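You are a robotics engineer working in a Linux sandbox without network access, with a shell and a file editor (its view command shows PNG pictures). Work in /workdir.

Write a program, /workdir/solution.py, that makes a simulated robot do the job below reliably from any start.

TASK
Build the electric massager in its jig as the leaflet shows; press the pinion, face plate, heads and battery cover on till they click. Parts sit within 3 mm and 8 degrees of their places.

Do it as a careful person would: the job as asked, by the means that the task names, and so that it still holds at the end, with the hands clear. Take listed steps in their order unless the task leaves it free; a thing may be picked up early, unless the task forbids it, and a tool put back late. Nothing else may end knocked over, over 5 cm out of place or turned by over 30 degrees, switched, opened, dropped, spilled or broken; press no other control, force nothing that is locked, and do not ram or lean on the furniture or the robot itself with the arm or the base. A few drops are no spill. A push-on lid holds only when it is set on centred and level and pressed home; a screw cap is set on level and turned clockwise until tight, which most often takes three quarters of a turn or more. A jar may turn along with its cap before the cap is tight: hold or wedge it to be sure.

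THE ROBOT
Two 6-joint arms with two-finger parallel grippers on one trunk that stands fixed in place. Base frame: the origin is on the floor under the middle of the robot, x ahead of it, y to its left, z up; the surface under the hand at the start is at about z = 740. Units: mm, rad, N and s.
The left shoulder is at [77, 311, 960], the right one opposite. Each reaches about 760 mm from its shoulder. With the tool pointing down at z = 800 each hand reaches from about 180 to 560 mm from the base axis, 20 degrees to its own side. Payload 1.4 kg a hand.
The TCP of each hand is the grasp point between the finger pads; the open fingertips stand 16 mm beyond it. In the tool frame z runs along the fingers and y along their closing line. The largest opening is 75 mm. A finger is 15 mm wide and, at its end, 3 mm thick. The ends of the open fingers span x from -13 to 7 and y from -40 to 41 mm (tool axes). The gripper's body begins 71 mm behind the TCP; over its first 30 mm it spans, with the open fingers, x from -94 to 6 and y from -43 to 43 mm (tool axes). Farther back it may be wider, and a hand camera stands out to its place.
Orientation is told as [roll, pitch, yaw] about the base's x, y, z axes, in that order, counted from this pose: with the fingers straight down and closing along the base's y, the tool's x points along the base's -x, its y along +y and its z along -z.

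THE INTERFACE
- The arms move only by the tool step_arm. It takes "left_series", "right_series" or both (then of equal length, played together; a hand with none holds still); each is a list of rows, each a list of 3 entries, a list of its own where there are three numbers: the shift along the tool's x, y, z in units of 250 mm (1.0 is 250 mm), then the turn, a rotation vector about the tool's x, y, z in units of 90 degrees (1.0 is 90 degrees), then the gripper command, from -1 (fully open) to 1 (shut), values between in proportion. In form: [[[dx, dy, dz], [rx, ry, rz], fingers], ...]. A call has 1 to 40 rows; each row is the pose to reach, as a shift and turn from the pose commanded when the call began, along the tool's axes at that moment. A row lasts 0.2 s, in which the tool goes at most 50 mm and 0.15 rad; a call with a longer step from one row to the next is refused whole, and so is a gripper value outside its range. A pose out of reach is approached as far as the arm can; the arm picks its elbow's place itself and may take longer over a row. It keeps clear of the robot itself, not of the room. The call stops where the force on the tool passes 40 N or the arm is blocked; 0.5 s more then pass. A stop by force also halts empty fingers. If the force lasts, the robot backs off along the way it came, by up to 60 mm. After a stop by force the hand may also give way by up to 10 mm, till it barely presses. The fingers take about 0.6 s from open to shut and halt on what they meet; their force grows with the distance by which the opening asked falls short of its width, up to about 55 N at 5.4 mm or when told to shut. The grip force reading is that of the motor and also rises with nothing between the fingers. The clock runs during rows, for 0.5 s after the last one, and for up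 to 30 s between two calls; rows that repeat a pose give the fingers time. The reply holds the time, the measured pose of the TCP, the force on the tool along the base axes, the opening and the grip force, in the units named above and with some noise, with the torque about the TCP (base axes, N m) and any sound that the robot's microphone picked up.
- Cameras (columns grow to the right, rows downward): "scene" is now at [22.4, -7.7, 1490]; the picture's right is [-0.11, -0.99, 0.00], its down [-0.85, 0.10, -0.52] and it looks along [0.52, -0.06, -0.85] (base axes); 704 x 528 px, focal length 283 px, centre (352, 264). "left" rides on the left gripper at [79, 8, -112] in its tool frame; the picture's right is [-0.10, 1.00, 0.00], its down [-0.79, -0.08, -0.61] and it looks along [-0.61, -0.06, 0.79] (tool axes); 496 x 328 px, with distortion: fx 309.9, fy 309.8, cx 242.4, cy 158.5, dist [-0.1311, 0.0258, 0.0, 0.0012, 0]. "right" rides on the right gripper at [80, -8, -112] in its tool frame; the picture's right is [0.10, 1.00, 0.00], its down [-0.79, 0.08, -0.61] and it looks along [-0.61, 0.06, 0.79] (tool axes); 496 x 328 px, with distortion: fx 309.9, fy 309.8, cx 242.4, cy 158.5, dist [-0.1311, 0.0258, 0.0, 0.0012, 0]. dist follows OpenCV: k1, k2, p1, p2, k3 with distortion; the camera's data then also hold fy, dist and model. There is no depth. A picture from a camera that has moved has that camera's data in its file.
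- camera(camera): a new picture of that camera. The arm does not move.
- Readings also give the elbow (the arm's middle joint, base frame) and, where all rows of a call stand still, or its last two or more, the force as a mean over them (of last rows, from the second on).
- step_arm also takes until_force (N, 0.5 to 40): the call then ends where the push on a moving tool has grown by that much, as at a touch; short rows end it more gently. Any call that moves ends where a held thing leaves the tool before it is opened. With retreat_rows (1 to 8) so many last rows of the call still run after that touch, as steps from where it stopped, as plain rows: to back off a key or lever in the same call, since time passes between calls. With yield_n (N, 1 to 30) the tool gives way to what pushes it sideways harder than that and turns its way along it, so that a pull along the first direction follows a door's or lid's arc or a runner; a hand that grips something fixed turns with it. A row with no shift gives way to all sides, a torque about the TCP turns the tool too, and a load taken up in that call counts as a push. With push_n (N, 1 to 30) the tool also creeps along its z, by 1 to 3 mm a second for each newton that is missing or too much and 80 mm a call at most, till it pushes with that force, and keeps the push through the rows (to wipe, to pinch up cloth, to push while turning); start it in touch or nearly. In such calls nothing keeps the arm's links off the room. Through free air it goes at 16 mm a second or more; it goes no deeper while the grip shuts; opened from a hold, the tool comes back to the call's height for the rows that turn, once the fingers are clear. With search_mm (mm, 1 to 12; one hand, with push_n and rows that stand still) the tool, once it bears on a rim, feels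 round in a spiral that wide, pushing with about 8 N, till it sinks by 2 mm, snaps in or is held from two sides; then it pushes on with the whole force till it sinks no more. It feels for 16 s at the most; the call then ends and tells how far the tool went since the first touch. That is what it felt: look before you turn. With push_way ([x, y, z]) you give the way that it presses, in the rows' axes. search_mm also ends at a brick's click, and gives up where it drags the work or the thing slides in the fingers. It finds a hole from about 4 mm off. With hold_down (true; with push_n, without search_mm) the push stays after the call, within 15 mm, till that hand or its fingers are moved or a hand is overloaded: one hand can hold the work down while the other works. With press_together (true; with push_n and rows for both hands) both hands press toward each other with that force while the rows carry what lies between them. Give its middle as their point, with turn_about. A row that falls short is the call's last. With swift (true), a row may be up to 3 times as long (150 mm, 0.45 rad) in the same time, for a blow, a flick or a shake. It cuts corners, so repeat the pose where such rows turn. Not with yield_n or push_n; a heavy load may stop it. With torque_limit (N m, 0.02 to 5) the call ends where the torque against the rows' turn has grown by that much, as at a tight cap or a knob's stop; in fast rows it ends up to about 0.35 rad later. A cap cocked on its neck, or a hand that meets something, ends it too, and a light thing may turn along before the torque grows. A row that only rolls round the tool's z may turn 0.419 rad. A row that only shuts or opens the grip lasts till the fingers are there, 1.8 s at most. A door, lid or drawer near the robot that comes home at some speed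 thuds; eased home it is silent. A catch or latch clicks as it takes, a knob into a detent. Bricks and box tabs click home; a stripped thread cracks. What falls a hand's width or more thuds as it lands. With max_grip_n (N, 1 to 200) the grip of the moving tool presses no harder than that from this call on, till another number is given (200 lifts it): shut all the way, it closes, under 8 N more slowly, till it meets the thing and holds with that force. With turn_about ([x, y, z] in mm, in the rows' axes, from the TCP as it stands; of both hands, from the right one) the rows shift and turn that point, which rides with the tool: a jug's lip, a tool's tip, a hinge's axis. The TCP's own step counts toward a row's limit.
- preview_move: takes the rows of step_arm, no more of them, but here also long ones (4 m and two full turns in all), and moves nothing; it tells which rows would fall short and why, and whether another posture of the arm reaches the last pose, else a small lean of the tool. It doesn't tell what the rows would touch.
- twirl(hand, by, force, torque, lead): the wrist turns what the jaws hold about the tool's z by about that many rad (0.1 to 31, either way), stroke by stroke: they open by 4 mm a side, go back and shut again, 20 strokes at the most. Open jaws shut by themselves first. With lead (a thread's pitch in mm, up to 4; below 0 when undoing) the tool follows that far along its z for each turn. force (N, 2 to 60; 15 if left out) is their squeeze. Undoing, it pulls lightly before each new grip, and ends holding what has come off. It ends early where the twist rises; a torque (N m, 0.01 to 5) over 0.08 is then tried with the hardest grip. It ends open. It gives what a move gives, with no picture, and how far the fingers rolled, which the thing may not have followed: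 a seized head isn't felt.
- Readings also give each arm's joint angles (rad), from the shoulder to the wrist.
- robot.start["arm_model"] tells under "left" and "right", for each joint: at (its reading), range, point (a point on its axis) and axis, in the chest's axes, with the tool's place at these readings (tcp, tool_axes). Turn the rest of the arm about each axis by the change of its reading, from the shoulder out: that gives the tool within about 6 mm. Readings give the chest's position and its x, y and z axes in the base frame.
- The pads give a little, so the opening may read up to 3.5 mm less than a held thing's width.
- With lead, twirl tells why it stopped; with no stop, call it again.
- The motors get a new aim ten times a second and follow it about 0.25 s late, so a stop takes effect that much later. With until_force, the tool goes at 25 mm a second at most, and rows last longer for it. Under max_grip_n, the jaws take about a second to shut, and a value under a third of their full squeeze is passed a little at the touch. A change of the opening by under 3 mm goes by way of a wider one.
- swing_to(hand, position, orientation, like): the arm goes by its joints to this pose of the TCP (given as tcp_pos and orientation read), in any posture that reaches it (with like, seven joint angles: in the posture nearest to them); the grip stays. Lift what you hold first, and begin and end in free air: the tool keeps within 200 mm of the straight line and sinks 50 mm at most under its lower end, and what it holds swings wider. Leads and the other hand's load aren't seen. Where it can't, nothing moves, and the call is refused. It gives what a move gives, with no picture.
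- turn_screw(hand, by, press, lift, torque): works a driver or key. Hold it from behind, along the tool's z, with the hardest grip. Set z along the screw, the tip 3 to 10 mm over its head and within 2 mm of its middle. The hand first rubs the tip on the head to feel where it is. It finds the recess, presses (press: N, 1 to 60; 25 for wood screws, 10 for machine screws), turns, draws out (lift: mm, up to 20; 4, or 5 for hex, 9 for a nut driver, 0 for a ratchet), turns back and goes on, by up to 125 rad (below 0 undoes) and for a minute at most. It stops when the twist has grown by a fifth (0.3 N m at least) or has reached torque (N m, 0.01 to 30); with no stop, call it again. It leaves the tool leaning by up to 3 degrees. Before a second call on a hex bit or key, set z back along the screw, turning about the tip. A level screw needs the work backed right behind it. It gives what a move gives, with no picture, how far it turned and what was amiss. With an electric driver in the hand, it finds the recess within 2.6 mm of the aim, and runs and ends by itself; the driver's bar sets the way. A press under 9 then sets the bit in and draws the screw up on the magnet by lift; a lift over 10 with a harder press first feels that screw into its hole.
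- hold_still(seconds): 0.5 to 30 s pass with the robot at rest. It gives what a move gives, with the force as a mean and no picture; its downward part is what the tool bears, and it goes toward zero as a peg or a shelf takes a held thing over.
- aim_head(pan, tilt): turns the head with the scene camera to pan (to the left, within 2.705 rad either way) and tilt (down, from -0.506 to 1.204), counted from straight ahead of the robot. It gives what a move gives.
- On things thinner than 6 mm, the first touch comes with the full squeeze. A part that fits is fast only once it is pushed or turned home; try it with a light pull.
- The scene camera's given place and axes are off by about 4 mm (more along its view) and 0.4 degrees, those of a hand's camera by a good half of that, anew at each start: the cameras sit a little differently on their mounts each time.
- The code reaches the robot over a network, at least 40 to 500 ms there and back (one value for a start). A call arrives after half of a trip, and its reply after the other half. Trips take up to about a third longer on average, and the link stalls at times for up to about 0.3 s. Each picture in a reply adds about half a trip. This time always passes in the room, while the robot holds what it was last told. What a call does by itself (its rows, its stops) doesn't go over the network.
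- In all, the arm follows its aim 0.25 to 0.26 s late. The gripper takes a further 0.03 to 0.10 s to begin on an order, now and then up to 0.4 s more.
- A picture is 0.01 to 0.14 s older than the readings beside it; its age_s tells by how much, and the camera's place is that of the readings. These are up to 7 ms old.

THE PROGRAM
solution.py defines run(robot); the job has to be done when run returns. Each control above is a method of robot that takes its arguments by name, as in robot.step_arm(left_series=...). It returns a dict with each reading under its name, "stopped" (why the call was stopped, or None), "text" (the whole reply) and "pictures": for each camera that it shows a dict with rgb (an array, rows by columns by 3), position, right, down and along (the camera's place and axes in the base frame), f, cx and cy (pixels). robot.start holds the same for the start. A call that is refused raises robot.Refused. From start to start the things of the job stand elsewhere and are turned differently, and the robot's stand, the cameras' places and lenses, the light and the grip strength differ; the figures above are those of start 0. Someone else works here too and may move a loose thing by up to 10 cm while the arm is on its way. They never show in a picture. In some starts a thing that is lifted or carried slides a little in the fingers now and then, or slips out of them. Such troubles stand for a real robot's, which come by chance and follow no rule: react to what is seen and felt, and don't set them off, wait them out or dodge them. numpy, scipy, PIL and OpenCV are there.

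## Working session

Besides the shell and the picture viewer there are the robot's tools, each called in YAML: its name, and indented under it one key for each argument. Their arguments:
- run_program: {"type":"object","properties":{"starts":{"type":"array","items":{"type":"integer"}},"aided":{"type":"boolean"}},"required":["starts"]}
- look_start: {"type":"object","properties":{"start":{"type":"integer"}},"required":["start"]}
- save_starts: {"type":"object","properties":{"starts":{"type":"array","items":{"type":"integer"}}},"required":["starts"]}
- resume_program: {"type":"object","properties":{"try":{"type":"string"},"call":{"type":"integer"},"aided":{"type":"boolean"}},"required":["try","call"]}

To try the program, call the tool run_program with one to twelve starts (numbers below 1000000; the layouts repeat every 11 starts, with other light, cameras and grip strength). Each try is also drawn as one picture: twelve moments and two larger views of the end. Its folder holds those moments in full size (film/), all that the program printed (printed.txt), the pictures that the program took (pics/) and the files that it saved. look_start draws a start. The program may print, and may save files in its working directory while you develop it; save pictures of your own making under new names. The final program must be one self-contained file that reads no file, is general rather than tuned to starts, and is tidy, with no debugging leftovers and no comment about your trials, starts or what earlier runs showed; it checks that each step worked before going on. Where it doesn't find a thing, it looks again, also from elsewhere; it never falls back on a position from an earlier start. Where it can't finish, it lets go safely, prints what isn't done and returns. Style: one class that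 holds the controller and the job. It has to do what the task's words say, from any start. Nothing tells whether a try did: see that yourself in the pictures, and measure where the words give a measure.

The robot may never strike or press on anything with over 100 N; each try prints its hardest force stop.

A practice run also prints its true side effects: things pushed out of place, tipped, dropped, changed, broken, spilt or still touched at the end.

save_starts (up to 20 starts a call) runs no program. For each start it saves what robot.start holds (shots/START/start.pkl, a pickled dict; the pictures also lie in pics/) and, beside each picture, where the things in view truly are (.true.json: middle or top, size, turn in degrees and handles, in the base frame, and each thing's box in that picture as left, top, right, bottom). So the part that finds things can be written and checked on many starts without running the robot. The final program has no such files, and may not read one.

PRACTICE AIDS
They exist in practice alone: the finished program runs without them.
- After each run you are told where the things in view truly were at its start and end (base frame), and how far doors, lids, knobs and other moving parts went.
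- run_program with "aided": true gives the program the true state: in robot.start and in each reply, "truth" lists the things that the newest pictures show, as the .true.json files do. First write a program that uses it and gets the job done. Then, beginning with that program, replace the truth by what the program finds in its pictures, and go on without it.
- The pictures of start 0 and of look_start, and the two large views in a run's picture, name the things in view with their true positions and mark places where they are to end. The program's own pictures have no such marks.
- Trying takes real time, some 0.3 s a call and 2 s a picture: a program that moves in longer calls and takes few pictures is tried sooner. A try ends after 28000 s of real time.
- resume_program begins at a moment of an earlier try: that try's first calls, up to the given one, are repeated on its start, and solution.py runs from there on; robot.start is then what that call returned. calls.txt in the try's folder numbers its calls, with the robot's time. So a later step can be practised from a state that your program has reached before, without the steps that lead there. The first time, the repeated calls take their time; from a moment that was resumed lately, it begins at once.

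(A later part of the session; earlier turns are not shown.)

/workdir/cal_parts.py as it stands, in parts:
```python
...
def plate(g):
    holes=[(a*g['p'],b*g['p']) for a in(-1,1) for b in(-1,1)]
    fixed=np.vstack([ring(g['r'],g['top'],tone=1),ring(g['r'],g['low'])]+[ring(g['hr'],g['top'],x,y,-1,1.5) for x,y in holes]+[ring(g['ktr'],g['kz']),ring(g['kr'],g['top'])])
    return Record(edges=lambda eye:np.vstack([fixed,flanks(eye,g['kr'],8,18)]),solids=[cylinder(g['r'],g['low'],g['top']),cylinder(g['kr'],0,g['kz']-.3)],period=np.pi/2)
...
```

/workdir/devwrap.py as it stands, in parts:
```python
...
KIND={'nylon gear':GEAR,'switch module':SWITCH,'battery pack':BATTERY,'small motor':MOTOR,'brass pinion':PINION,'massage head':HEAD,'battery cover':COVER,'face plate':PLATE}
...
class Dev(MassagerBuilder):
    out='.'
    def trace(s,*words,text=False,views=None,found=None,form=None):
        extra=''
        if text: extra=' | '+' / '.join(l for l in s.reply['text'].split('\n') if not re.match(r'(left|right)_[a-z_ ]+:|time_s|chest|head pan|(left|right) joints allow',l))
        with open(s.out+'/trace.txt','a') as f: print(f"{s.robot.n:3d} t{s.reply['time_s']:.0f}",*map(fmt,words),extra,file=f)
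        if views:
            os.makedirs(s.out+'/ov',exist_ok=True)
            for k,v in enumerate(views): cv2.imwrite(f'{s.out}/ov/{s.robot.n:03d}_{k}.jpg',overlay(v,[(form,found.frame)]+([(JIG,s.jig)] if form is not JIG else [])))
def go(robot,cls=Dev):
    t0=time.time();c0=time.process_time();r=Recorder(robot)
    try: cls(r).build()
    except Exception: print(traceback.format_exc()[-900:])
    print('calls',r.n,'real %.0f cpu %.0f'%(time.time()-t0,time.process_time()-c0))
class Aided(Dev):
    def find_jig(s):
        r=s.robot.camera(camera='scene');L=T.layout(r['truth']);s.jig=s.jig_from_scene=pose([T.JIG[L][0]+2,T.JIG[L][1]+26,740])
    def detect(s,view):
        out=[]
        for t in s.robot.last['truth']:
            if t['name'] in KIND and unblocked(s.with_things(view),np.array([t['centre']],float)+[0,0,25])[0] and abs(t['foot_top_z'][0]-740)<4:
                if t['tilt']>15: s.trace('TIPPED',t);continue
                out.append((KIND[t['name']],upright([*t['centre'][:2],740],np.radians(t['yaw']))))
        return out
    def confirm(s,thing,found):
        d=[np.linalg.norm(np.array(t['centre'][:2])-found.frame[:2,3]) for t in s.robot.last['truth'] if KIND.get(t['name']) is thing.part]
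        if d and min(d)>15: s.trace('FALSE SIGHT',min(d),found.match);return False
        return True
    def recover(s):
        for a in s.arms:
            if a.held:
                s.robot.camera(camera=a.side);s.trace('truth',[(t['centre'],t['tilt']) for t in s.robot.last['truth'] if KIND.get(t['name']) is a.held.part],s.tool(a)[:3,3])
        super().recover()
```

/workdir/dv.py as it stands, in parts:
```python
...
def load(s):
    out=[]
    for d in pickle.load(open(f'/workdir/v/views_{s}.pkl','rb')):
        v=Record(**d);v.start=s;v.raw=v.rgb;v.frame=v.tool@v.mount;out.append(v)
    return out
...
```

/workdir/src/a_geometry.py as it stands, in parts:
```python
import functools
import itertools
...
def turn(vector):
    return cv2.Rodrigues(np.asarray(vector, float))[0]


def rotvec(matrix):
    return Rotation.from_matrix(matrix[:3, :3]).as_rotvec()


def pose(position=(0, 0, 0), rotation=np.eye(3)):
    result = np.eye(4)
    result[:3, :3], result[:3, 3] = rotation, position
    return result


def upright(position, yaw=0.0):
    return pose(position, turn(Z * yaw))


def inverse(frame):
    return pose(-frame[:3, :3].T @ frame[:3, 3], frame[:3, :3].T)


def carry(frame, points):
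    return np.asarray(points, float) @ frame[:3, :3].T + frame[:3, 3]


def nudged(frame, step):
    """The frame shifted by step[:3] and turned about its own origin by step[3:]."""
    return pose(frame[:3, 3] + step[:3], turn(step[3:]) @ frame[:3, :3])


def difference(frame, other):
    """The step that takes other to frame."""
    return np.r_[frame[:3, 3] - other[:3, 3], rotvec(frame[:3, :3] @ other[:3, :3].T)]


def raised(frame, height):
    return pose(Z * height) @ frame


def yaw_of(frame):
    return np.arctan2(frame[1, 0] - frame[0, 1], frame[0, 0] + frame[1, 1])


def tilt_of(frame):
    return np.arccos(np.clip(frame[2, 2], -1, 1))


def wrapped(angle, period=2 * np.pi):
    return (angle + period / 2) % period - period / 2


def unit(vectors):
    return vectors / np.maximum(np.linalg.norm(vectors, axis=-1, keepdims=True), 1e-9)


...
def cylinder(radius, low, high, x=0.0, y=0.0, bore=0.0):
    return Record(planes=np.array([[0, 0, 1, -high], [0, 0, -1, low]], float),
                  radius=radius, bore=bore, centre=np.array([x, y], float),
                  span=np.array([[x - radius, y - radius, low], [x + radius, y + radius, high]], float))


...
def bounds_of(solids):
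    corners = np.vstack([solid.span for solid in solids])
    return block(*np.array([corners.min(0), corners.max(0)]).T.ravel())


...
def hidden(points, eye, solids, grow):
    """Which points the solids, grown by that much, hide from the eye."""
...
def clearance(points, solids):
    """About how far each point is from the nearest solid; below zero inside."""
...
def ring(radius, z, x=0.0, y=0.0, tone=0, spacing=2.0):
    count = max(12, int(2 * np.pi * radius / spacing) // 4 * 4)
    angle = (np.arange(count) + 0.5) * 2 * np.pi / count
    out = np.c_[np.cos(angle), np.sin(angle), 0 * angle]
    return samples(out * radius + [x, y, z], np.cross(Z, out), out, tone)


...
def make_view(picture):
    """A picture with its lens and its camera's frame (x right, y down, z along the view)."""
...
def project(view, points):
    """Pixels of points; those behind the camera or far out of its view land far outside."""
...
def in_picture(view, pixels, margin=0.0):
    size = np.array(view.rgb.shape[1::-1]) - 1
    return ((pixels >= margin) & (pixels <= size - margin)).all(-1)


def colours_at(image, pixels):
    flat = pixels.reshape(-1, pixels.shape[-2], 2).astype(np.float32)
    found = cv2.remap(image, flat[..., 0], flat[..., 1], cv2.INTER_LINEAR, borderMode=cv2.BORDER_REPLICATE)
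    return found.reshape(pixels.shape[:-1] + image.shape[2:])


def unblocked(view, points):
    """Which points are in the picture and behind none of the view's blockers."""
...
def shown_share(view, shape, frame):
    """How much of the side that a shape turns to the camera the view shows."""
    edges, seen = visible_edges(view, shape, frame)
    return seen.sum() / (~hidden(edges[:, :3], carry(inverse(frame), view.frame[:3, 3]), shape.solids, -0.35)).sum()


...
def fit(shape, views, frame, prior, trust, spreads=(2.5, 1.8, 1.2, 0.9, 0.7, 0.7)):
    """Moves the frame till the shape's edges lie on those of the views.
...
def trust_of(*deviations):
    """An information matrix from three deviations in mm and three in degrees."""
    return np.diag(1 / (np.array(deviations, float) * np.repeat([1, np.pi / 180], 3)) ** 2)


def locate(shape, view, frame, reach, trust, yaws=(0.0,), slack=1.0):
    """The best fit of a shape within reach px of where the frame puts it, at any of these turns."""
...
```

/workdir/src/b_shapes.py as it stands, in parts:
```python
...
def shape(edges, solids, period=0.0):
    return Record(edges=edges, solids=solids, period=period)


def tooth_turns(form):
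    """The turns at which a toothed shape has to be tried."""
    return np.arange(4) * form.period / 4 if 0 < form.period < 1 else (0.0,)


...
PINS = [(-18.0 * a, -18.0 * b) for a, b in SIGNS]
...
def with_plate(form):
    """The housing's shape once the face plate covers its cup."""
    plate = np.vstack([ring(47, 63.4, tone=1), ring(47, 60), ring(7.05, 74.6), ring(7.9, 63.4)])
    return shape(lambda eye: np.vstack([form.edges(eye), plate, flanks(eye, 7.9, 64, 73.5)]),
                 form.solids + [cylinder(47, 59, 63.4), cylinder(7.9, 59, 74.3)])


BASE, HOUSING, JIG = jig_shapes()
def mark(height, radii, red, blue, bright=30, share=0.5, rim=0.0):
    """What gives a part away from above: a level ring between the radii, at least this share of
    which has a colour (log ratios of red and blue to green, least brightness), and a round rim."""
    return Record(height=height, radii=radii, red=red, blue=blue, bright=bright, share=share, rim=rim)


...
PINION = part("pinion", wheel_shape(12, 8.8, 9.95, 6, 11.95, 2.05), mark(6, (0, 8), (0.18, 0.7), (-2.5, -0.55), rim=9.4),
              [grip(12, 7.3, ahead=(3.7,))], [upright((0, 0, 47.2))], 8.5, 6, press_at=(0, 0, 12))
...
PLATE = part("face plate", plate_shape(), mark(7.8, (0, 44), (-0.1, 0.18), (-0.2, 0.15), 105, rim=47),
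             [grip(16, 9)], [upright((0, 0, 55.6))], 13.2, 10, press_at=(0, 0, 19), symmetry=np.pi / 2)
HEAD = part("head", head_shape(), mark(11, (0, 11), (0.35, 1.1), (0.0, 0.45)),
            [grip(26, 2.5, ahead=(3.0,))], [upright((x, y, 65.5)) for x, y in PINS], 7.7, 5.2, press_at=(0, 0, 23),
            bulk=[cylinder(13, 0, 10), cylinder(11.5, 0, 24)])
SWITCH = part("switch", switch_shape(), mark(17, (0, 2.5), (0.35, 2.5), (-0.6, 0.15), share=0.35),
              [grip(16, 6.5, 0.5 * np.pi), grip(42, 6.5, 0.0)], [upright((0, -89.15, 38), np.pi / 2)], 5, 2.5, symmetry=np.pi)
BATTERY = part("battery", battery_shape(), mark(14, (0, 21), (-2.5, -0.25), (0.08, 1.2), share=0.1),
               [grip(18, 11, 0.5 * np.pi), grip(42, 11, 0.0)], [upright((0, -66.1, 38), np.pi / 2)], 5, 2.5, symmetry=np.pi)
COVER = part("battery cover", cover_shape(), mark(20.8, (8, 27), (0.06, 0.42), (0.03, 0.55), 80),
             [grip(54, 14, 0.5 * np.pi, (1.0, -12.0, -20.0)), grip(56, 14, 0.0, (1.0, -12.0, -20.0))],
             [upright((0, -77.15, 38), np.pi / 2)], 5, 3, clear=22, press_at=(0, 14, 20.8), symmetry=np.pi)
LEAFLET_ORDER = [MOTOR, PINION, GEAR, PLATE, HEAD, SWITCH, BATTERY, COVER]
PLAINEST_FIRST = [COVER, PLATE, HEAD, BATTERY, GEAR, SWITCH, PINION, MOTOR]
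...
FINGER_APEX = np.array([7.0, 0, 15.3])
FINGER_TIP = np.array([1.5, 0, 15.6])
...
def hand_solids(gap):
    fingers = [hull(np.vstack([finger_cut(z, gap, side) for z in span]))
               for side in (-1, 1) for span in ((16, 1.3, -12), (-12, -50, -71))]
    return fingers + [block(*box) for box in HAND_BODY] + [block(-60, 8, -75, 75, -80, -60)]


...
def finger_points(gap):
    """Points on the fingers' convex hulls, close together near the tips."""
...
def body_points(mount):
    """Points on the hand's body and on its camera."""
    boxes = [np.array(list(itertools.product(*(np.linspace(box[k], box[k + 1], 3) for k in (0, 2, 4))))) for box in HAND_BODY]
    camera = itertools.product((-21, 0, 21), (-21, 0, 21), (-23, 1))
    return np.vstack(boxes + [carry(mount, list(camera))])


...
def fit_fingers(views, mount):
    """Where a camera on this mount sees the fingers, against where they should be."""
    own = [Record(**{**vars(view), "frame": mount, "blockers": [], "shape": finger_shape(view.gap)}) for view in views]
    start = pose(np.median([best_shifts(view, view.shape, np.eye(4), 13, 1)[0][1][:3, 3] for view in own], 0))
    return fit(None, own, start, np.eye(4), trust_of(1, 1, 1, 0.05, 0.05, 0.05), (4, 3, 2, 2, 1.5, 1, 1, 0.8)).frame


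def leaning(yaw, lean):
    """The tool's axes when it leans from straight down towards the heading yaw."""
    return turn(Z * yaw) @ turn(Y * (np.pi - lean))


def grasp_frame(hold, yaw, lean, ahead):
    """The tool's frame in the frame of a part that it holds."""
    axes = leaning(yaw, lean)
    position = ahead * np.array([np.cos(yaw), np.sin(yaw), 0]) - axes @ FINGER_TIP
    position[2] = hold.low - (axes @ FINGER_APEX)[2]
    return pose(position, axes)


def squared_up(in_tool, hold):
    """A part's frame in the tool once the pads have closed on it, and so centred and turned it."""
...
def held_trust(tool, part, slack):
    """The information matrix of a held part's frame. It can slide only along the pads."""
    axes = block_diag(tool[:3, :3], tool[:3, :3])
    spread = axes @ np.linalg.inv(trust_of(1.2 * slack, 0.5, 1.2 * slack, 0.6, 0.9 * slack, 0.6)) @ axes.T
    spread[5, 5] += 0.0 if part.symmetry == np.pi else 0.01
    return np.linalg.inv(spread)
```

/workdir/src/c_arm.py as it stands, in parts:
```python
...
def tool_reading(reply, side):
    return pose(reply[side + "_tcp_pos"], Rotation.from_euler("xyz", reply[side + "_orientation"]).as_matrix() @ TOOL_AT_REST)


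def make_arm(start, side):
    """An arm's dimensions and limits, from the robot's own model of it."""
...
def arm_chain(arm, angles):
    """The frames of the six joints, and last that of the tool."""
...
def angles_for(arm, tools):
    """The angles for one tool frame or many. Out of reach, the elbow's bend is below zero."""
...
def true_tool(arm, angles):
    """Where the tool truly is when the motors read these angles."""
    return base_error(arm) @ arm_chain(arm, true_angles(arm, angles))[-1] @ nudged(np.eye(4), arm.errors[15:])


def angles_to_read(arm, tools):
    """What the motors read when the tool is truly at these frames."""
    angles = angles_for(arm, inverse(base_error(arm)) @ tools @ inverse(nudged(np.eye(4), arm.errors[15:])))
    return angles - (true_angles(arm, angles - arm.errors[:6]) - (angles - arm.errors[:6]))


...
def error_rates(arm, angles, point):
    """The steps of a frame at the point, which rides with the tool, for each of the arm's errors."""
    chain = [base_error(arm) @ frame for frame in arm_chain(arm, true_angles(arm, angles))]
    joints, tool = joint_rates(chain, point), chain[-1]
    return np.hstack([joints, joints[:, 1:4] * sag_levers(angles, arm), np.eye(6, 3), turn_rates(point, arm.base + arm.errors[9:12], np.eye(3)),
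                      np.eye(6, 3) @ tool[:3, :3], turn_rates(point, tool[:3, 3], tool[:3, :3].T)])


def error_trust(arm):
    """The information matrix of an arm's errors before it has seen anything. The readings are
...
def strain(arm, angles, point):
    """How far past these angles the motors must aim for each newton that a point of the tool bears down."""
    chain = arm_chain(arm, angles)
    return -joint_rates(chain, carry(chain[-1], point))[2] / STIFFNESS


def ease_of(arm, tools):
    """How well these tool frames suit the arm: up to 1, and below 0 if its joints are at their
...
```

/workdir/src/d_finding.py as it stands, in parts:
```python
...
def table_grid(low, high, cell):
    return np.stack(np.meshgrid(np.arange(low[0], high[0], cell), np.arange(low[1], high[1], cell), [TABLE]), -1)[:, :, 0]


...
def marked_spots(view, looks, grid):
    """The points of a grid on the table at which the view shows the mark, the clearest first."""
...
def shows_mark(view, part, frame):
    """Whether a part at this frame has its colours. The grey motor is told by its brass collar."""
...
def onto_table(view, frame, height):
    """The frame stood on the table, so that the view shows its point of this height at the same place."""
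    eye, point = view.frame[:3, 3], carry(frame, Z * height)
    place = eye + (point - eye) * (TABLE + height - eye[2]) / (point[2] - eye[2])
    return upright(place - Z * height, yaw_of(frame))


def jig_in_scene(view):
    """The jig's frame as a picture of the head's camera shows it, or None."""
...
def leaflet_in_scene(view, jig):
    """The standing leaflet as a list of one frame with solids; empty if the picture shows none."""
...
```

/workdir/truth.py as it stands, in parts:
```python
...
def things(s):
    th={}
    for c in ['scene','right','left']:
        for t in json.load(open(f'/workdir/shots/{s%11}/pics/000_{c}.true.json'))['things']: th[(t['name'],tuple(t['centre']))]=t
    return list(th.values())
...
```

```bash
cd /workdir && cat > src/e_job.py <<'E'


# ---------------------------------------------------------------- the job

TRAVEL_HEIGHT = 120.0
HOVER_HEIGHT = 48.0
FULL_GAP = 75.0
PAD_GIVE = 1.2
PICK_PLAY = 12.0
RELEASE_PLAYS = (8.0, 6.0, 4.5, 3.3, 2.3)
LEANS = np.radians([10, 15, 20, 25, 30, 35, 40, 44, 47, 50])
YAWS = np.radians(np.arange(0, 360, 10))
FRICTION = np.array([5, 12, 9, 10, 9, 7]) / 1000
BACKSTEP = np.array([7, 4, 7, 8, 14, 14]) / 1000
RUN_UP = 16.0
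GOOD_MERIT = 2.0
FINE = (1.5, 1.2, 0.9, 0.7, 0.7)
# Where a part that doesn't go in is tried next: along the camera's view and across it.
PROBES = [(0, 0)] * 3 + [(-2, 0), (2, 0), (0, 1.1), (0, -1.1), (0, 0), (-3.5, 0), (3.5, 0),
                         (-2, 1.1), (2, -1.1), (-2, -1.1), (2, 1.1)]


class Setback(Exception):
    """A step has gone wrong, and has to begin again."""


class MassagerBuilder:
    """Finds the jig and the parts, and builds the massager with both arms."""

    def __init__(self, robot):
        self.robot = robot
        self.reply = robot.start
        self.arms = [self.wake(side) for side in ("left", "right")]
        self.jig = self.jig_from_scene = self.last_seen = None
        self.leaflet = []
        self.things = []
        self.on_table = []
        self.sightings = []
        self.known_room = {}
        self.latched = 0

    def wake(self, side):
        arm = make_arm(self.reply, side)
        tool = tool_reading(self.reply, side)
        arm.errors = np.zeros(21)
        arm.angles = angles_for(arm, tool)
        arm.aim = arm.angles.copy()
        arm.lead = {1: FRICTION.copy(), -1: -FRICTION}
        arm.gap = arm.asked_gap = FULL_GAP
        arm.given_mount = arm.mount = inverse(tool) @ make_view(self.reply["pictures"][side]).frame
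        arm.held, arm.parked = None, False
        return arm

    def other(self, arm):
        return self.arms[arm is self.arms[0]]

    def nearest_arm(self, frame):
        return min(self.arms, key=lambda arm: np.linalg.norm(arm.base - frame[:3, 3]))

    def loose(self, part):
        return [thing for thing in self.things if thing.part is part and not thing.seated]

    def seated(self, *parts):
        return [thing for thing in self.things if thing.seated and any(thing.part is part for part in parts)]

    def trace(self, *words, **more):
        pass

    # ------------------------------------------------------------ moving

    def tool(self, arm):
        return true_tool(arm, arm.angles)

    def note_reply(self, reply):
        """Takes in the readings, and counts the snap fits that were heard to take or to let go."""
        self.reply = reply
        heard = str(reply.get("heard"))
        self.latched += heard.count("snap") - heard.count("pop")
        for arm in self.arms:
            arm.angles = angles_for(arm, tool_reading(reply, arm.side))
            arm.gap = reply[arm.side + "_finger_gap"]

    def send(self, arm, aims):
        """Gives the motors these aims, a row each. Tells whether they got through all of them."""
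        aims = np.clip(aims, arm.limits[:, 0] + 0.01, arm.limits[:, 1] - 0.01)
        back = inverse(arm_chain(arm, arm.aim)[-1])
        steps = [back @ arm_chain(arm, aim)[-1] for aim in aims]
        fingers = float(np.clip(1 - 2 * arm.asked_gap / FULL_GAP, -1, 1))
        rows = [[(step[:3, 3] / 250).tolist(), (rotvec(step) / (np.pi / 2)).tolist(), fingers] for step in steps]
        try:
            self.note_reply(self.robot.step_arm(**{arm.side + "_series": rows}))
        except self.robot.Refused as refusal:
            raise Setback(f"a move was refused: {refusal}") from refusal
        complete = not self.reply["stopped"] and "out of reach" not in self.reply["text"]
        arm.aim, arm.parked = aims[-1] if complete else arm.angles.copy(), False
        self.trace("INCOMPLETE", self.reply["stopped"], arm.gap, text=True, when=not complete)
        self.trace("HEARD", self.reply.get("heard"), when="heard" in self.reply)
        if arm.held and arm.gap < arm.held.width - 5:
            raise Setback(f"the {arm.held.part.name} slipped out")
        return complete

    def play(self, arm, course, force=0.0):
        """Takes the arm through the angles, a row each, aiming past them by what friction holds
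        back, and by what it takes for the fingertips to bear down with the force."""
        lead, last = arm.aim - arm.angles, arm.angles.copy()
        run, aims = np.zeros(6), []
        for number, angles in enumerate(course):
            step = np.where(np.abs(angles - last) > 0.0007, angles - last, 0)
            run, last = np.where(step * run < 0, step, run + step), last + step
            wanted = np.where(run > 0, arm.lead[1], np.where(run < 0, arm.lead[-1], lead))
            lead = lead + np.clip(wanted - lead, -0.02, 0.02)
            aims.append(angles + lead + (force and min(force, 2 * number) * strain(arm, angles, FINGER_TIP)))
        return self.send(arm, aims), run

    def play_free(self, arm, course, gain=0.3):
        """Plays a course through free air, and learns from its end how much friction holds back."""
        complete, run = self.play(arm, course)
        lag = arm.aim - arm.angles
        if complete and np.abs(lag).max() < 0.04:
            for way in (1, -1):
                arm.lead[way] += gain * (way * run > 0.005) * (lag - arm.lead[way])
        if self.reply["stopped"]:
            raise Setback(f"the {arm.side} arm was stopped on its way")
        return complete

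    def follow(self, arm, tools, pace=30.0):
        """Eases the tool through the frames, at up to pace mm a row."""
        route = np.vstack([arm.angles, angles_to_read(arm, np.array(tools))]).clip(*arm.limits.T)
        fine = np.vstack([route[:1]] + [np.linspace(a, b, 6)[1:] for a, b in zip(route, route[1:])])
        frames = [arm_chain(arm, angles)[-1] for angles in fine]
        steps = np.array([difference(b, a) for a, b in zip(frames, frames[1:])])
        way = np.r_[0, np.cumsum(np.maximum(np.linalg.norm(steps[:, :3], axis=1), 330 * np.linalg.norm(steps[:, 3:], axis=1)))]
        speeds = np.ones(int(way[-1] / pace) + 4)
        speeds[[0, 1, -2, -1]] = 0.35, 0.7, 0.6, 0.25
        marks = np.cumsum(speeds) / speeds.sum() * way[-1]
        course = np.array([np.interp(marks, way, column) for column in fine.T]).T
        for first in range(0, len(course), 40):
            rows = course[first:first + 40]
            if not self.play_free(arm, rows) and np.abs(rows[-1] - arm.angles).max() > 0.1:
                raise Setback(f"the {arm.side} arm fell short")

    def climb(self, arm, tool):
        """Frames from this one up to the height for travel, drawn in or out no more than the arm needs."""
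        lowest = carry(tool, FINGER_APEX)[2] if arm.held is None else (tool @ arm.held.in_tool)[2, 3]
        rise = max(0.0, TABLE + TRAVEL_HEIGHT - lowest)
        inward = unit((arm.base - tool[:3, 3]) * [1, 1, 0])
        aside = np.array([pose(inward * way) @ tool for way in sorted(range(-80, 81, 4), key=abs)])
        levels = [raised(aside, height) for height in np.linspace(0, rise, int(rise / 15) + 2)[1:]]
        return [level[np.argmax(ease_of(arm, level).clip(max=-0.05))] for level in levels]

    def off_leaflet(self, tool):
        return min([60.0] + [clearance(carry(inverse(frame), tool[:3, 3]), solids) for frame, solids in self.leaflet])

    def travel(self, arm, goal):
        """Goes up, over and down to the goal."""
        up, down = self.climb(arm, self.tool(arm)), self.climb(arm, goal)
        margin = min(self.off_leaflet(up[-1]), self.off_leaflet(down[-1]))
        across = []
        for angles in np.linspace(*angles_to_read(arm, np.array([up[-1], down[-1]])), 8)[1:-1]:
            tool = true_tool(arm, angles)
            across.append(self.climb(arm, pose(-X * max(0.0, margin - self.off_leaflet(tool))) @ tool)[-1])
        self.follow(arm, up + across + down[::-1] + [goal])

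    def descent(self, arm, goal, beyond=0.0):
        """A course that backs off and comes down through the goal. Every joint then slides the
        same way each time, so that friction leaves the tool at the same place."""
        heights = np.r_[RUN_UP, RUN_UP - 2, np.arange(RUN_UP - 5, -beyond + 1, -2.5), -beyond + 0.6, -beyond]
        course = angles_to_read(arm, np.array([raised(goal, height) for height in heights]))
        sense = np.where(course[-1] < course[0], -1, 1)
        course = sense * np.minimum.accumulate(sense * course[::-1])[::-1]
        course -= sense * BACKSTEP * np.clip(2 * heights[:, None] / RUN_UP - 1, 0, 1)
        here = self.tool(arm)
        rise = max(0.0, goal[2, 3] + RUN_UP - here[2, 3])
        lifted = angles_to_read(arm, raised(here, 0.8 * rise))
        count = int(np.abs(course[0] - lifted).max() / 0.03) + 2
        return np.vstack([np.linspace(arm.angles, lifted, 2 + int(rise / 8))[1:],
                          np.linspace(lifted, course[0], count)[1:], course[1:]])

    def descend(self, arm, goal):
        if not self.play_free(arm, self.descent(arm, goal), 0.6):
            raise Setback(f"the {arm.side} arm fell short")

    def shift_aim(self, arm, aim):
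        count = int(np.abs(aim - arm.aim).max() / 0.015) + 1
        self.send(arm, [*np.linspace(arm.aim, aim, count + 1)[1:], aim])

    def sink(self, arm, depth):
        """Lowers the aim. Where the hand can't follow, the soft arm slides it outward under a light push."""
        self.shift_aim(arm, angles_for(arm, raised(arm_chain(arm, arm.aim)[-1], -depth)))

    def slack_aim(self, arm):
        return arm.angles + (arm.lead[1] + arm.lead[-1]) / 2

    def press(self, arm, force):
        """Bears straight down with about this force, without pushing sideways."""
        tool = self.tool(arm)
        here, lower = angles_to_read(arm, np.array([tool, raised(tool, -1)]))
        friction = np.clip((lower - here) / 0.0008, -1, 1) * (arm.lead[1] - arm.lead[-1]) / 2
        point = FINGER_TIP if arm.held is None else arm.held.in_tool[:3, 3]
        self.shift_aim(arm, self.slack_aim(arm) + friction + force * strain(arm, arm.angles, point))

    def relax(self, arm):
        aim = self.slack_aim(arm)
        self.send(arm, np.linspace(arm.aim, aim, int(np.abs(aim - arm.aim).max() / 0.04) + 2)[1:])

    def set_gap(self, arm, gap):
        arm.asked_gap = gap
        self.send(arm, [arm.aim] * 2)

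    def lift(self, arm):
        self.follow(arm, self.climb(arm, self.tool(arm))[:3], 12.0)

    def let_go(self, arm, gap):
        """Opens the fingers without springing aside, and lifts them clear."""
        self.relax(arm)
        arm.held = None
        self.set_gap(arm, gap)
        self.lift(arm)

    def park(self, arm):
        if not arm.parked:
            outward = np.sign(arm.base[1])
            self.travel(arm, pose(arm.base + [215, 150 * outward, -50], leaning(0.3 * outward, 0.2)))
            arm.parked = True

    def go(self, arm, goal, gap):
        """Gets the other arm out of the way, and travels to the goal while the fingers take the gap."""
        self.park(self.other(arm))
        arm.asked_gap = gap
        self.travel(arm, goal)

    # ------------------------------------------------------------ seeing

    def bodies(self, but=None, bulk=False):
        """The frames and solids of all that stands on the table."""
        standing = [(thing.frame, thing.part.bulk if bulk else thing.part.shape.solids)
                    for thing in self.things if thing is not but and all(thing is not arm.held for arm in self.arms)]
        return standing + ([] if but is JIG else [(self.jig, JIG.solids)]) + self.leaflet

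    def look(self, arm):
        """A picture of the arm's camera, placed by what is known of the arm's errors."""
        reply = self.robot.camera(camera=arm.side)
        self.note_reply({**self.reply, "heard": reply.get("heard")})
        view = make_view(reply["pictures"][arm.side])
        view.arm, view.gap = arm, arm.gap
        view.angles = angles_for(arm, view.frame @ inverse(arm.given_mount))
        self.place_view(view, true_tool(arm, view.angles))
        return view

    def place_view(self, view, tool):
        arm, other = view.arm, self.other(view.arm)
        view.tool, view.frame = tool, tool @ arm.mount
        view.blockers = [(tool, hand_solids(view.gap + 2 * (arm.held is not None)), 1.2),
                         (self.tool(other), hand_solids(other.gap), 2.5)]

    def with_things(self, view, but=None):
        """The view with all that may hide the thing sought."""
        bodies = [(frame, solids, 0.3) for frame, solids in self.bodies(but)]
        bodies += [(self.tool(arm) @ arm.held.in_tool, arm.held.part.shape.solids, 2.0)
                   for arm in self.arms if arm.held is not None and arm.held is not but]
        return Record(**{**vars(view), "blockers": view.blockers + bodies})

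    def sight_jig(self, view, reach=14, slack=1.0):
        """Fits the jig in a view. Gives the fit, or None if the jig isn't there."""
        plates = self.seated(PLATE)
        whole, housing = (with_plate(form) if plates else form for form in (JIG, HOUSING))
        seen = self.with_things(view, JIG)
        seen.blockers = [blocker for blocker in seen.blockers if all(blocker[0] is not plate.frame for plate in plates)]
        trust = trust_of(*[4 * slack] * 3, *[0.7 * slack] * 3)
        found = locate(whole, seen, self.jig, reach, trust, slack=slack)
        if found.match < 0.35 or found.count < 100:
            return None
        if slack == 1:
            base = fit(shape(BASE.edges, whole.solids), [seen], found.frame, found.frame, trust, FINE)
            spread = np.linalg.inv(base.information + trust) + np.linalg.inv(trust_of(0.8, 0.8, 0.2, 0.1, 0.1, 0.7))
            found = fit(housing, [seen], found.frame, base.frame, np.linalg.inv(spread), FINE)
        return found

    def look_at_housing(self, arm):
        """A picture of the arm's camera, placed by the housing that it shows."""
        view = self.look(arm)
        housing = self.sight_jig(view) or self.sight_jig(view, 35, 3.0)
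        if not housing:
            raise Setback("the housing isn't seen")
        self.place_view(view, self.jig @ inverse(housing.frame) @ view.tool)
        return view

    def recognise(self, view, part, frame, reach, yaws=None, but=None):
        """Fits a part within reach mm of the frame. Gives the fit, which has no match if the colours are wrong."""
        seen = self.with_things(view, but)
        pixels = min(30.0, reach * view.focal[0] / np.linalg.norm(frame[:3, 3] - view.frame[:3, 3]))
        found = locate(part.shape, seen, frame, pixels, trust_of(8, 8, 2, 0.5, 0.5, 6),
                       tooth_turns(part.shape) if yaws is None else yaws)
        found.match *= shows_mark(seen, part, found.frame)
        return found

    def sight(self, thing, view, reach, least_share=0.3):
        """Brings a loose thing's frame up to date, unless it is hidden. If it is gone, it is forgotten.
        Tells whether it may still be there."""
        if shown_share(self.with_things(view, thing), thing.part.shape, thing.frame) < least_share:
            return True
        found = self.recognise(view, thing.part, thing.frame, reach, but=thing)
        self.trace("sight", thing.part.name, found.match, found.count, difference(found.frame, thing.frame), views=[self.with_things(view, thing)], found=found, form=thing.part.shape, when=least_share < 0.5 or found.match < 0.33)
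        if found.match < 0.33:
            self.forget(thing)
            return False
        thing.frame = found.frame
        return True

    def keep_in_sight(self, thing, view, reach):
        if not self.sight(thing, view, reach):
            self.take_stock(view, thing.frame[:3, 3], 150)
            raise Setback(f"the {thing.part.name} isn't where it was")

    def forget(self, thing):
        self.things = [other for other in self.things if other is not thing]
        self.last_seen = thing.frame[:3, 3]

    def take_stock(self, view, near, reach, but=None):
        """Brings the loose things within reach mm of a place up to date with what a view shows."""
        eye = view.frame[:3, 3]
        for thing in [thing for part in PLAINEST_FIRST for thing in self.loose(part)]:
            place = thing.frame[:3, 3]
            if thing is not but and np.linalg.norm(place - eye) < 400 and np.linalg.norm((place - near)[:2]) < reach:
                thing.frame = upright([*place[:2], TABLE if place[2] < TABLE + 8 else place[2]], yaw_of(thing.frame))
                self.sight(thing, view, 12, 0.8)
        grid = table_grid(np.maximum(near[:2] - reach, [170, -900]), np.minimum(near[:2] + reach, 900), CELL)
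        for part in PLAINEST_FIRST:
            if len(self.seated(part)) < len(part.seats):
                spots = marked_spots(view, part.mark, grid)
                spots = spots[np.linalg.norm(spots - eye, axis=1) < 480]
                for spot in spots[unblocked(self.with_things(view), spots + Z * (part.mark.height + 1))][:10]:
                    self.examine(view, part, spot)

    def examine(self, view, part, spot):
        """Adds the part to the list of things if the view shows it at a spot where none is known."""
        if self.room(spot + np.array([[0, 0, 5], [0, 0, 30]]), table=False) < 5:
            return
        oblong = part.symmetry == np.pi
        found = self.recognise(view, part, pose(spot), 8 if oblong else 4, np.arange(0, part.symmetry, 0.2) if part.symmetry else (0.0,))
        if found.match < 0.45 or shown_share(self.with_things(view), part.shape, found.frame) < 0.55:
            return
        frame = onto_table(view, found.frame, part.height / 2)
        rivals = [thing for thing in self.loose(part) if thing is not view.arm.held]
        apart = [np.linalg.norm((thing.frame - frame)[:2, 3]) for thing in rivals]
        self.trace("new", part.name, frame[:2, 3], found.match, apart)
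        if rivals and (min(apart) < 18 or len(self.loose(part) + self.seated(part)) >= len(part.seats)):
            unseen = [shown_share(self.with_things(view, thing), part.shape, thing.frame) < 0.8 or gap < 18
                      or np.linalg.norm(thing.frame[:3, 3] - view.frame[:3, 3]) > 400 for thing, gap in zip(rivals, apart)]
            rivals[np.argmin(np.where(unseen, apart, np.inf))].frame = frame
        elif len(self.loose(part) + self.seated(part)) < len(part.seats):
            self.things.append(Record(part=part, frame=frame, seated=False, relays=0, turned=False))
            self.on_table.append(frame[:2, 3])

    def search(self, satisfied, near, spread):
        """Looks over the table, round that place first, till it is satisfied. Tells whether it is."""
        if satisfied():
            return True
        grid = table_grid((220, -800), (800, 801), 25.0).reshape(-1, 3) + 10 * Z
        chance = np.exp(-np.linalg.norm((grid - near)[:, :2], axis=1) / spread)
        chance *= np.min([np.linalg.norm((grid - arm.base)[:, :2], axis=1) for arm in self.arms], 0) < 740
        options = [option for arm in self.arms for option in self.lookouts(arm, grid)]
        for _ in range(24):
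            best = max(options, key=lambda option: chance @ option.shown * (1.0 if option.arm.parked else 1.4))
            options = [option for option in options if option is not best]
            chance *= 1 - best.shown
            try:
                self.go(best.arm, best.tool, FULL_GAP)
            except Setback:
                continue
            view = self.look(best.arm)
            self.take_stock(view, view.frame[:3, 3], 450)
            if satisfied():
                return True
        return False

    def lookouts(self, arm, grid):
        """Tool frames from which to look over the table, with how well each shows the grid's points."""
        tools = np.array([pose([*(arm.base + turn(Z * heading) @ X * out)[:2], TABLE + height], leaning(heading + swing, lean))
                          for heading in np.arange(-1.2, 1.3, 0.2) for out in (230, 310, 390, 470)
                          for height, lean in ((150, 0.0), (190, 0.25)) for swing in (-0.6, 0, 0.6)])
        tools = tools[(ease_of(arm, tools) > 0.4) & (tools[:, 0, 3] < self.jig[0, 3] + 20)
                      & (np.sign(arm.base[1]) * tools[:, 1, 3] > -120)]
        lens = make_view(self.robot.start["pictures"][arm.side])
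        others = [(self.jig, [cylinder(47, 0, 70)], 0.0)] + [(*body, 0.0) for body in self.leaflet]
        fingers = hand_solids(FULL_GAP)
        for tool in tools:
            lens.frame, lens.blockers = tool @ arm.mount, [(tool, fingers, 4.0)] + others
            distance = np.linalg.norm(grid - lens.frame[:3, 3], axis=1)
            shown = distance < 470
            shown[shown] = in_picture(lens, project(lens, grid[shown]), 22) & unblocked(lens, grid[shown])
            yield Record(arm=arm, tool=tool, shown=shown * np.clip((520 - distance) / 170, 0, 0.85))

    # ------------------------------------------------------------ calibrating

    def find_jig(self):
        """Finds the jig and the leaflet with the head's camera. Tells whether the jig was found."""
        for pan in (None, 0.0, 0.6, -0.6):
            if pan is not None:
                self.note_reply(self.robot.aim_head(pan=pan, tilt=1.0))
            view = make_view(self.robot.camera(camera="scene")["pictures"]["scene"])
            self.jig = self.jig_from_scene = jig_in_scene(view)
            if self.jig is not None:
                self.leaflet = leaflet_in_scene(view, self.jig)
                self.last_seen = self.jig[:3, 3]
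                self.on_table.append(self.jig[:2, 3])
                return True
        return False

    def viewpoints(self, arm):
        """Tool frames from which the camera has the jig just below the fingertips."""
        target = carry(self.jig, [0, -20, 40])
        heading = np.arctan2(*(target - arm.base)[1::-1])
        tools = []
        for distance, lean, swing, roll in itertools.product((250, 300, 350, 400), np.radians([5, 15, 25, 35]),
                                                             (-0.7, -0.35, 0, 0.35, 0.7), (-0.3, 0, 0.3)):
            axes = turn(Z * (heading + swing)) @ turn(X * roll) @ leaning(0, lean)
            tools.append(pose(target - axes @ carry(arm.mount, unit(np.array([0, -0.28, 1])) * distance), axes))
        tools = np.array(tools)
        return tools[(ease_of(arm, tools) > 0.7) & (tools[:, 2, 3] > TABLE + 135) & (tools[:, 0, 3] < target[0])]

    def calibrate(self, arm):
        """Looks at the jig from several postures to learn the arm's errors and its camera's mount.
        Tells whether it has seen enough."""
        options = self.viewpoints(arm)
        if len(options) < 3:
            return False
        angles = angles_to_read(arm, options)
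        choice = np.argmin(np.abs(angles[:, 4:]).sum(1) + np.abs(options[:, 2, 3] - TABLE - 185) / 50)
        views, tried = [], []
        while len(views) < 6 and len(tried) < 12:
            tried.append(choice)
            with contextlib.suppress(Setback):
                self.go(arm, options[choice], (FULL_GAP, 25.0, 50.0)[len(views) % 3])
            view = self.look(arm)
            found = self.sight_jig(view, *((50, 8.0) if len(views) < 2 else (25, 3.0)))
            if found:
                views.append(view)
                self.sightings.append(Record(arm=arm, angles=view.angles, information=found.information,
                                             in_camera=inverse(view.frame) @ found.frame))
                self.solve_errors()
            spread = np.linalg.norm((angles[:, None] - angles[tried]) * [2, 1.5, 1, 1, 1.5, 1], axis=-1)
            choice = np.argmax(spread.min(1))
        if len(views) < 3:
            return False
        arm.mount = inverse(fit_fingers(views, arm.mount)) @ arm.mount
        self.solve_errors()
        for view in views:
            self.place_view(view, true_tool(arm, view.angles))
            self.take_stock(view, self.jig[:3, 3], 220)
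        self.trace("calibrated", len(tried), arm.errors[:9] * 57.3, arm.errors[9:12], difference(arm.mount, arm.given_mount), self.jig[:3, 3], np.degrees(yaw_of(self.jig)))
        return True

    def solve_errors(self):
        """Fits both arms' errors and the jig's place to all sightings of the jig."""
        floor = np.linalg.inv(trust_of(0.7, 0.7, 0.7, 0.15, 0.15, 0.15))
        level = np.eye(6)[:, [0, 1, 5]]
        left, right = self.arms
        for _ in range(3):
            trust = block_diag(error_trust(left), error_trust(right), level.T @ trust_of(6, 6, 6, 1, 1, 1) @ level)
            pull = trust @ np.r_[-left.errors, -right.errors, level.T @ difference(self.jig_from_scene, self.jig)]
            for sighting in self.sightings:
                arm = sighting.arm
                seen = true_tool(arm, sighting.angles) @ arm.mount @ sighting.in_camera
                rates = np.zeros((6, 45))
                first = 21 * (arm is right)
                rates[:, first:first + 21], rates[:, 42:] = error_rates(arm, sighting.angles, seen[:3, 3]), -level
                miss = difference(self.jig, seen)
                weight = np.linalg.inv(floor + np.linalg.inv(sighting.information + 1e-6 * np.eye(6)))
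                if len(self.sightings) > 4 and sighting is not self.sightings[-1]:
                    weight = weight / (1 + miss @ weight @ miss / 60)
                trust, pull = trust + rates.T @ weight @ rates, pull + rates.T @ weight @ miss
            step = np.linalg.solve(trust, pull)
            left.errors, right.errors = left.errors + step[:21], right.errors + step[21:42]
            self.jig = nudged(self.jig, level @ step[42:])

    # ------------------------------------------------------------ planning

    def room(self, points, but=None, table=True):
        """How far the points are from the table and all that stands on it, up to 30 mm."""
        least = min(30.0, points[:, 2].min() - TABLE + 3) if table else 30.0
        for frame, solids in self.bodies(but, bulk=True):
            local = carry(inverse(frame), points)
            local = local[clearance(local, [bounds_of(solids)]) < least]
            if len(local):
                least = min(least, clearance(local, solids).min())
        return least

    def hand_room(self, arm, tool, gap, but):
        """The room round the hand at this frame and on its way down to it."""
        fingers, body = carry(tool, finger_points(gap)), carry(tool, body_points(arm.mount))
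        fingers = np.vstack([fingers, fingers[::3] + 8 * Z, fingers[1::3] + 25 * Z])
        return min(self.room(fingers, but), self.room(body, but) / 2)

    def planned_room(self, arm, tool, gap, but):
        key = (arm.side, gap, id(but), *tool[:3].round(2).ravel())
        if key not in self.known_room:
            self.known_room[key] = self.hand_room(arm, tool, gap, but)
        return self.known_room[key]

    def reach_ease(self, arm, tools):
        """How well the arm gets to these frames from above."""
        return np.minimum(ease_of(arm, tools), 3 * ease_of(arm, raised(tools, HOVER_HEIGHT)) + 0.5)

    def best_transfer(self, thing, source, goal, seated):
        """The best way to take a thing from one frame to another, or None."""
        part = thing.part
        grasps = [(hold, lean, ahead, grasp_frame(hold, yaw, lean, ahead)) for hold in part.grips
                  for yaw in (YAWS if hold.yaw is None else (hold.yaw, hold.yaw + np.pi))
                  for lean in LEANS for ahead in hold.ahead]
        frames = np.array([grasp[-1] for grasp in grasps])
        taste = np.array([-0.6 * abs(lean - 0.4) - 8 * max(0, lean - 0.55) ** 2 - 0.01 * abs(ahead) for _, lean, ahead, _ in grasps])
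        source = upright(source[:3, 3], yaw_of(source) if part.symmetry else 0.0)
        goals = np.array([upright(goal[:3, 3], yaw) for yaw in (yaw_of(goal) + np.arange(0, 6.2, part.symmetry) if part.symmetry else YAWS)])
        picks = np.array([self.reach_ease(arm, source @ frames) for arm in self.arms])[:, None]
        places = np.array([self.reach_ease(arm, goals[:, None] @ frames) for arm in self.arms])
        hopes = np.where((picks > 0) & (places > 0), np.sqrt(np.abs(picks)) + (1 + seated) * np.sqrt(np.abs(places)) + taste, -9)
        best = None
        for index in np.argsort(-hopes, axis=None)[:(hopes > -9).sum()]:
            which, end, number = np.unravel_index(index, hopes.shape)
            if best and best.merit >= hopes[which, end, number] - 0.02:
                break
            arm, (hold, lean, _, grasp) = self.arms[which], grasps[number]
            at_goal = self.planned_room(arm, raised(goals[end] @ grasp, 1), hold.width + RELEASE_PLAYS[-1], thing)
            if at_goal < 0.5:
                continue
            at_source = self.planned_room(arm, source @ grasp, hold.width + PICK_PLAY, thing)
            merit = hopes[which, end, number] - 0.3 * (max(0, 4 - at_goal) + max(0, 3 - at_source))
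            if at_source > 0 and (best is None or merit > best.merit):
                best = Record(arm=arm, thing=thing, seated=seated, hold=hold, grasp=grasp, source=source, goal=goals[end], merit=merit)
                self.trace(vars(best).update(lean=lean, ease=(picks[which, 0, number], places[which, end, number]), room=(at_source, at_goal)), when=False)
        return best

    def free_spots(self, thing):
        """Places amid where things have lain, with room to set this one down, and that room."""
        outline = ConvexHull(self.on_table + [self.jig[:2, 3] + [-150, side] for side in (-150, 150)]).equations
        spots = table_grid((250, -700), (650, 700), 20.0).reshape(-1, 3)
        spots = spots[(spots[:, :2] @ outline[:, :2].T + outline[:, 2]).max(1) < 0]
        free = np.min([clearance(carry(inverse(frame), spots + 4 * Z), solids) for frame, solids in self.bodies(thing, True)], 0)
        free -= thing.part.radius
        return spots[free > 12], free[free > 12]

    def best_relay(self, thing, seat):
        """The best way to set a thing down where it can be gripped well for its seat, or None."""
        spots, free = self.free_spots(thing)
        stretch = sum(np.abs(np.linalg.norm((spots - self.nearest_arm(frame).base)[:, :2], axis=1) - 440) for frame in (thing.frame, seat))
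        cost = stretch - 4 * np.minimum(free, 70) + np.maximum(0, 200 - np.linalg.norm(spots - self.jig[:3, 3], axis=1))
        best = None
        for tried in range(12):
            if not np.isfinite(cost).any() or (best and (best.merit > GOOD_MERIT or tried > 3)):
                break
            spot = spots[np.argmin(cost)]
            cost[np.linalg.norm(spots - spot, axis=1) < 70] = np.inf
            for yaw in np.arange(0, np.pi, np.pi / 9) if thing.part.symmetry == np.pi else (0.0,):
                first = self.best_transfer(thing, thing.frame, upright(spot, yaw), False)
                second = first and self.best_transfer(thing, upright(spot, yaw), seat, True)
                if second:
                    first.merit = second.merit + 0.1 * (first.merit - 2)
                    best = first if not best or first.merit > best.merit else best
        return best

    def best_plan(self, part, seat):
        """How to get one of the loose parts of this kind to the seat, or nearer to it; or None."""
        self.known_room = {}
        plans = [self.best_transfer(thing, thing.frame, seat, True) for thing in self.loose(part)]
        best = max(filter(None, plans), key=lambda plan: plan.merit, default=None)
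        if best and (best.merit > GOOD_MERIT or best.thing.relays > 1):
            return best
        for thing in self.loose(part):
            relay = self.best_relay(thing, seat)
            if relay and (not best or relay.merit > best.merit + 0.35):
                return relay
        return best

    def clearing_plan(self, thing):
        """How to move the nearest neighbour of a thing that can't be gripped out of the way; or None."""
        others = [other for other in self.things if other is not thing and not other.seated]
        for other in sorted(others, key=lambda other: np.linalg.norm((other.frame - thing.frame)[:2, 3]) + 60 * other.relays)[:2]:
            plan = self.best_relay(other, self.jig @ other.part.seats[0])
            if plan:
                return plan
        return None

    def best_touch(self, thing, points):
        """An arm, and the tool's axes with which its shut fingertips get to all the points; or None."""
        options = []
        for arm in self.arms:
            heading = np.arctan2(*(points[0] - arm.base)[1::-1])
            ways = list(itertools.product(np.radians(np.arange(-40, 41, 10)), np.radians(np.arange(20, 61, 5)), (0, -0.5, 0.5, -1, 1)))
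            axes = [leaning(heading + swing, lean) @ turn(Z * roll) for swing, lean, roll in ways]
            ease = np.min([self.reach_ease(arm, np.array([touching(point, own) for own in axes])) for point in points], 0)
            options += [(np.sqrt(value) - 0.5 * lean - 0.2 * abs(roll) - 0.2 * abs(swing), arm, own)
                        for value, own, (swing, lean, roll) in zip(ease, axes, ways) if value > 0]
        for _, arm, axes in sorted(options, key=lambda option: -option[0]):
            if all(self.hand_room(arm, touching(point, axes), 0.0, thing) > 2 for point in points):
                return arm, axes
        return None

    # ------------------------------------------------------------ picking

    def grasp_at(self, plan):
        """The tool's frame for the planned grasp on the thing as it now stands."""
        yaw, frame = yaw_of(plan.source), plan.thing.frame
        if plan.hold.yaw is not None:
            yaw += wrapped(yaw_of(frame) - yaw, plan.thing.part.symmetry)
        return upright(frame[:3, 3], yaw) @ plan.grasp

    def pick(self, plan):
        arm, hold, thing, part = plan.arm, plan.hold, plan.thing, plan.thing.part
        self.trace("PLAN", part.name, plan.seated, arm.side, hold.width, np.degrees(plan.lean), plan.ease, plan.room, plan.merit, plan.source[:2, 3], plan.goal[:2, 3])
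        self.go(arm, raised(self.grasp_at(plan), max(25.0, HOVER_HEIGHT - hold.low)), hold.width + PICK_PLAY)
        view = self.look(arm)
        self.keep_in_sight(thing, view, 14)
        self.take_stock(view, thing.frame[:3, 3], 110, thing)
        if np.linalg.norm((thing.frame - plan.source)[:2, 3]) > 20 or self.hand_room(arm, self.grasp_at(plan), hold.width + PICK_PLAY, thing) < -2:
            raise Setback(f"there is no room to grip the {part.name}")
        for _ in range(5):
            self.descend(arm, self.grasp_at(plan))
            view = self.look(arm)
            self.keep_in_sight(thing, view, 5)
            miss = difference(self.grasp_at(plan), view.tool)
            across = miss[:3] @ view.tool[:3, 1]
            self.trace("grasp miss", miss)
            if abs(across) < 2.0 and abs(miss[2]) < 1.2 and np.linalg.norm(miss[:2] - across * view.tool[:2, 1]) < 1.8:
                break
        if np.linalg.norm(miss[:3]) > 6:
            raise Setback(f"the hand doesn't get to the {part.name}")
        self.set_gap(arm, 0.0)
        self.trace("gripped", arm.gap, self.reply[arm.side + "_grasp_force"])
        misfit = abs(arm.gap + PAD_GIVE - hold.width)
        if part is COVER and 1.1 < misfit < 3 and not thing.turned:
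            thing.frame, thing.turned = thing.frame @ upright(0 * Z, np.pi / 2), True
            raise Setback("the cover lies the other way round")
        if misfit > 2.5:
            raise Setback(f"the {part.name} isn't gripped well")
        thing.in_tool = thing.as_gripped = squared_up(inverse(view.tool) @ thing.frame, hold)
        thing.width, thing.taken_at = arm.gap, self.grasp_at(plan)
        arm.held = thing

    def set_down(self, arm, goal):
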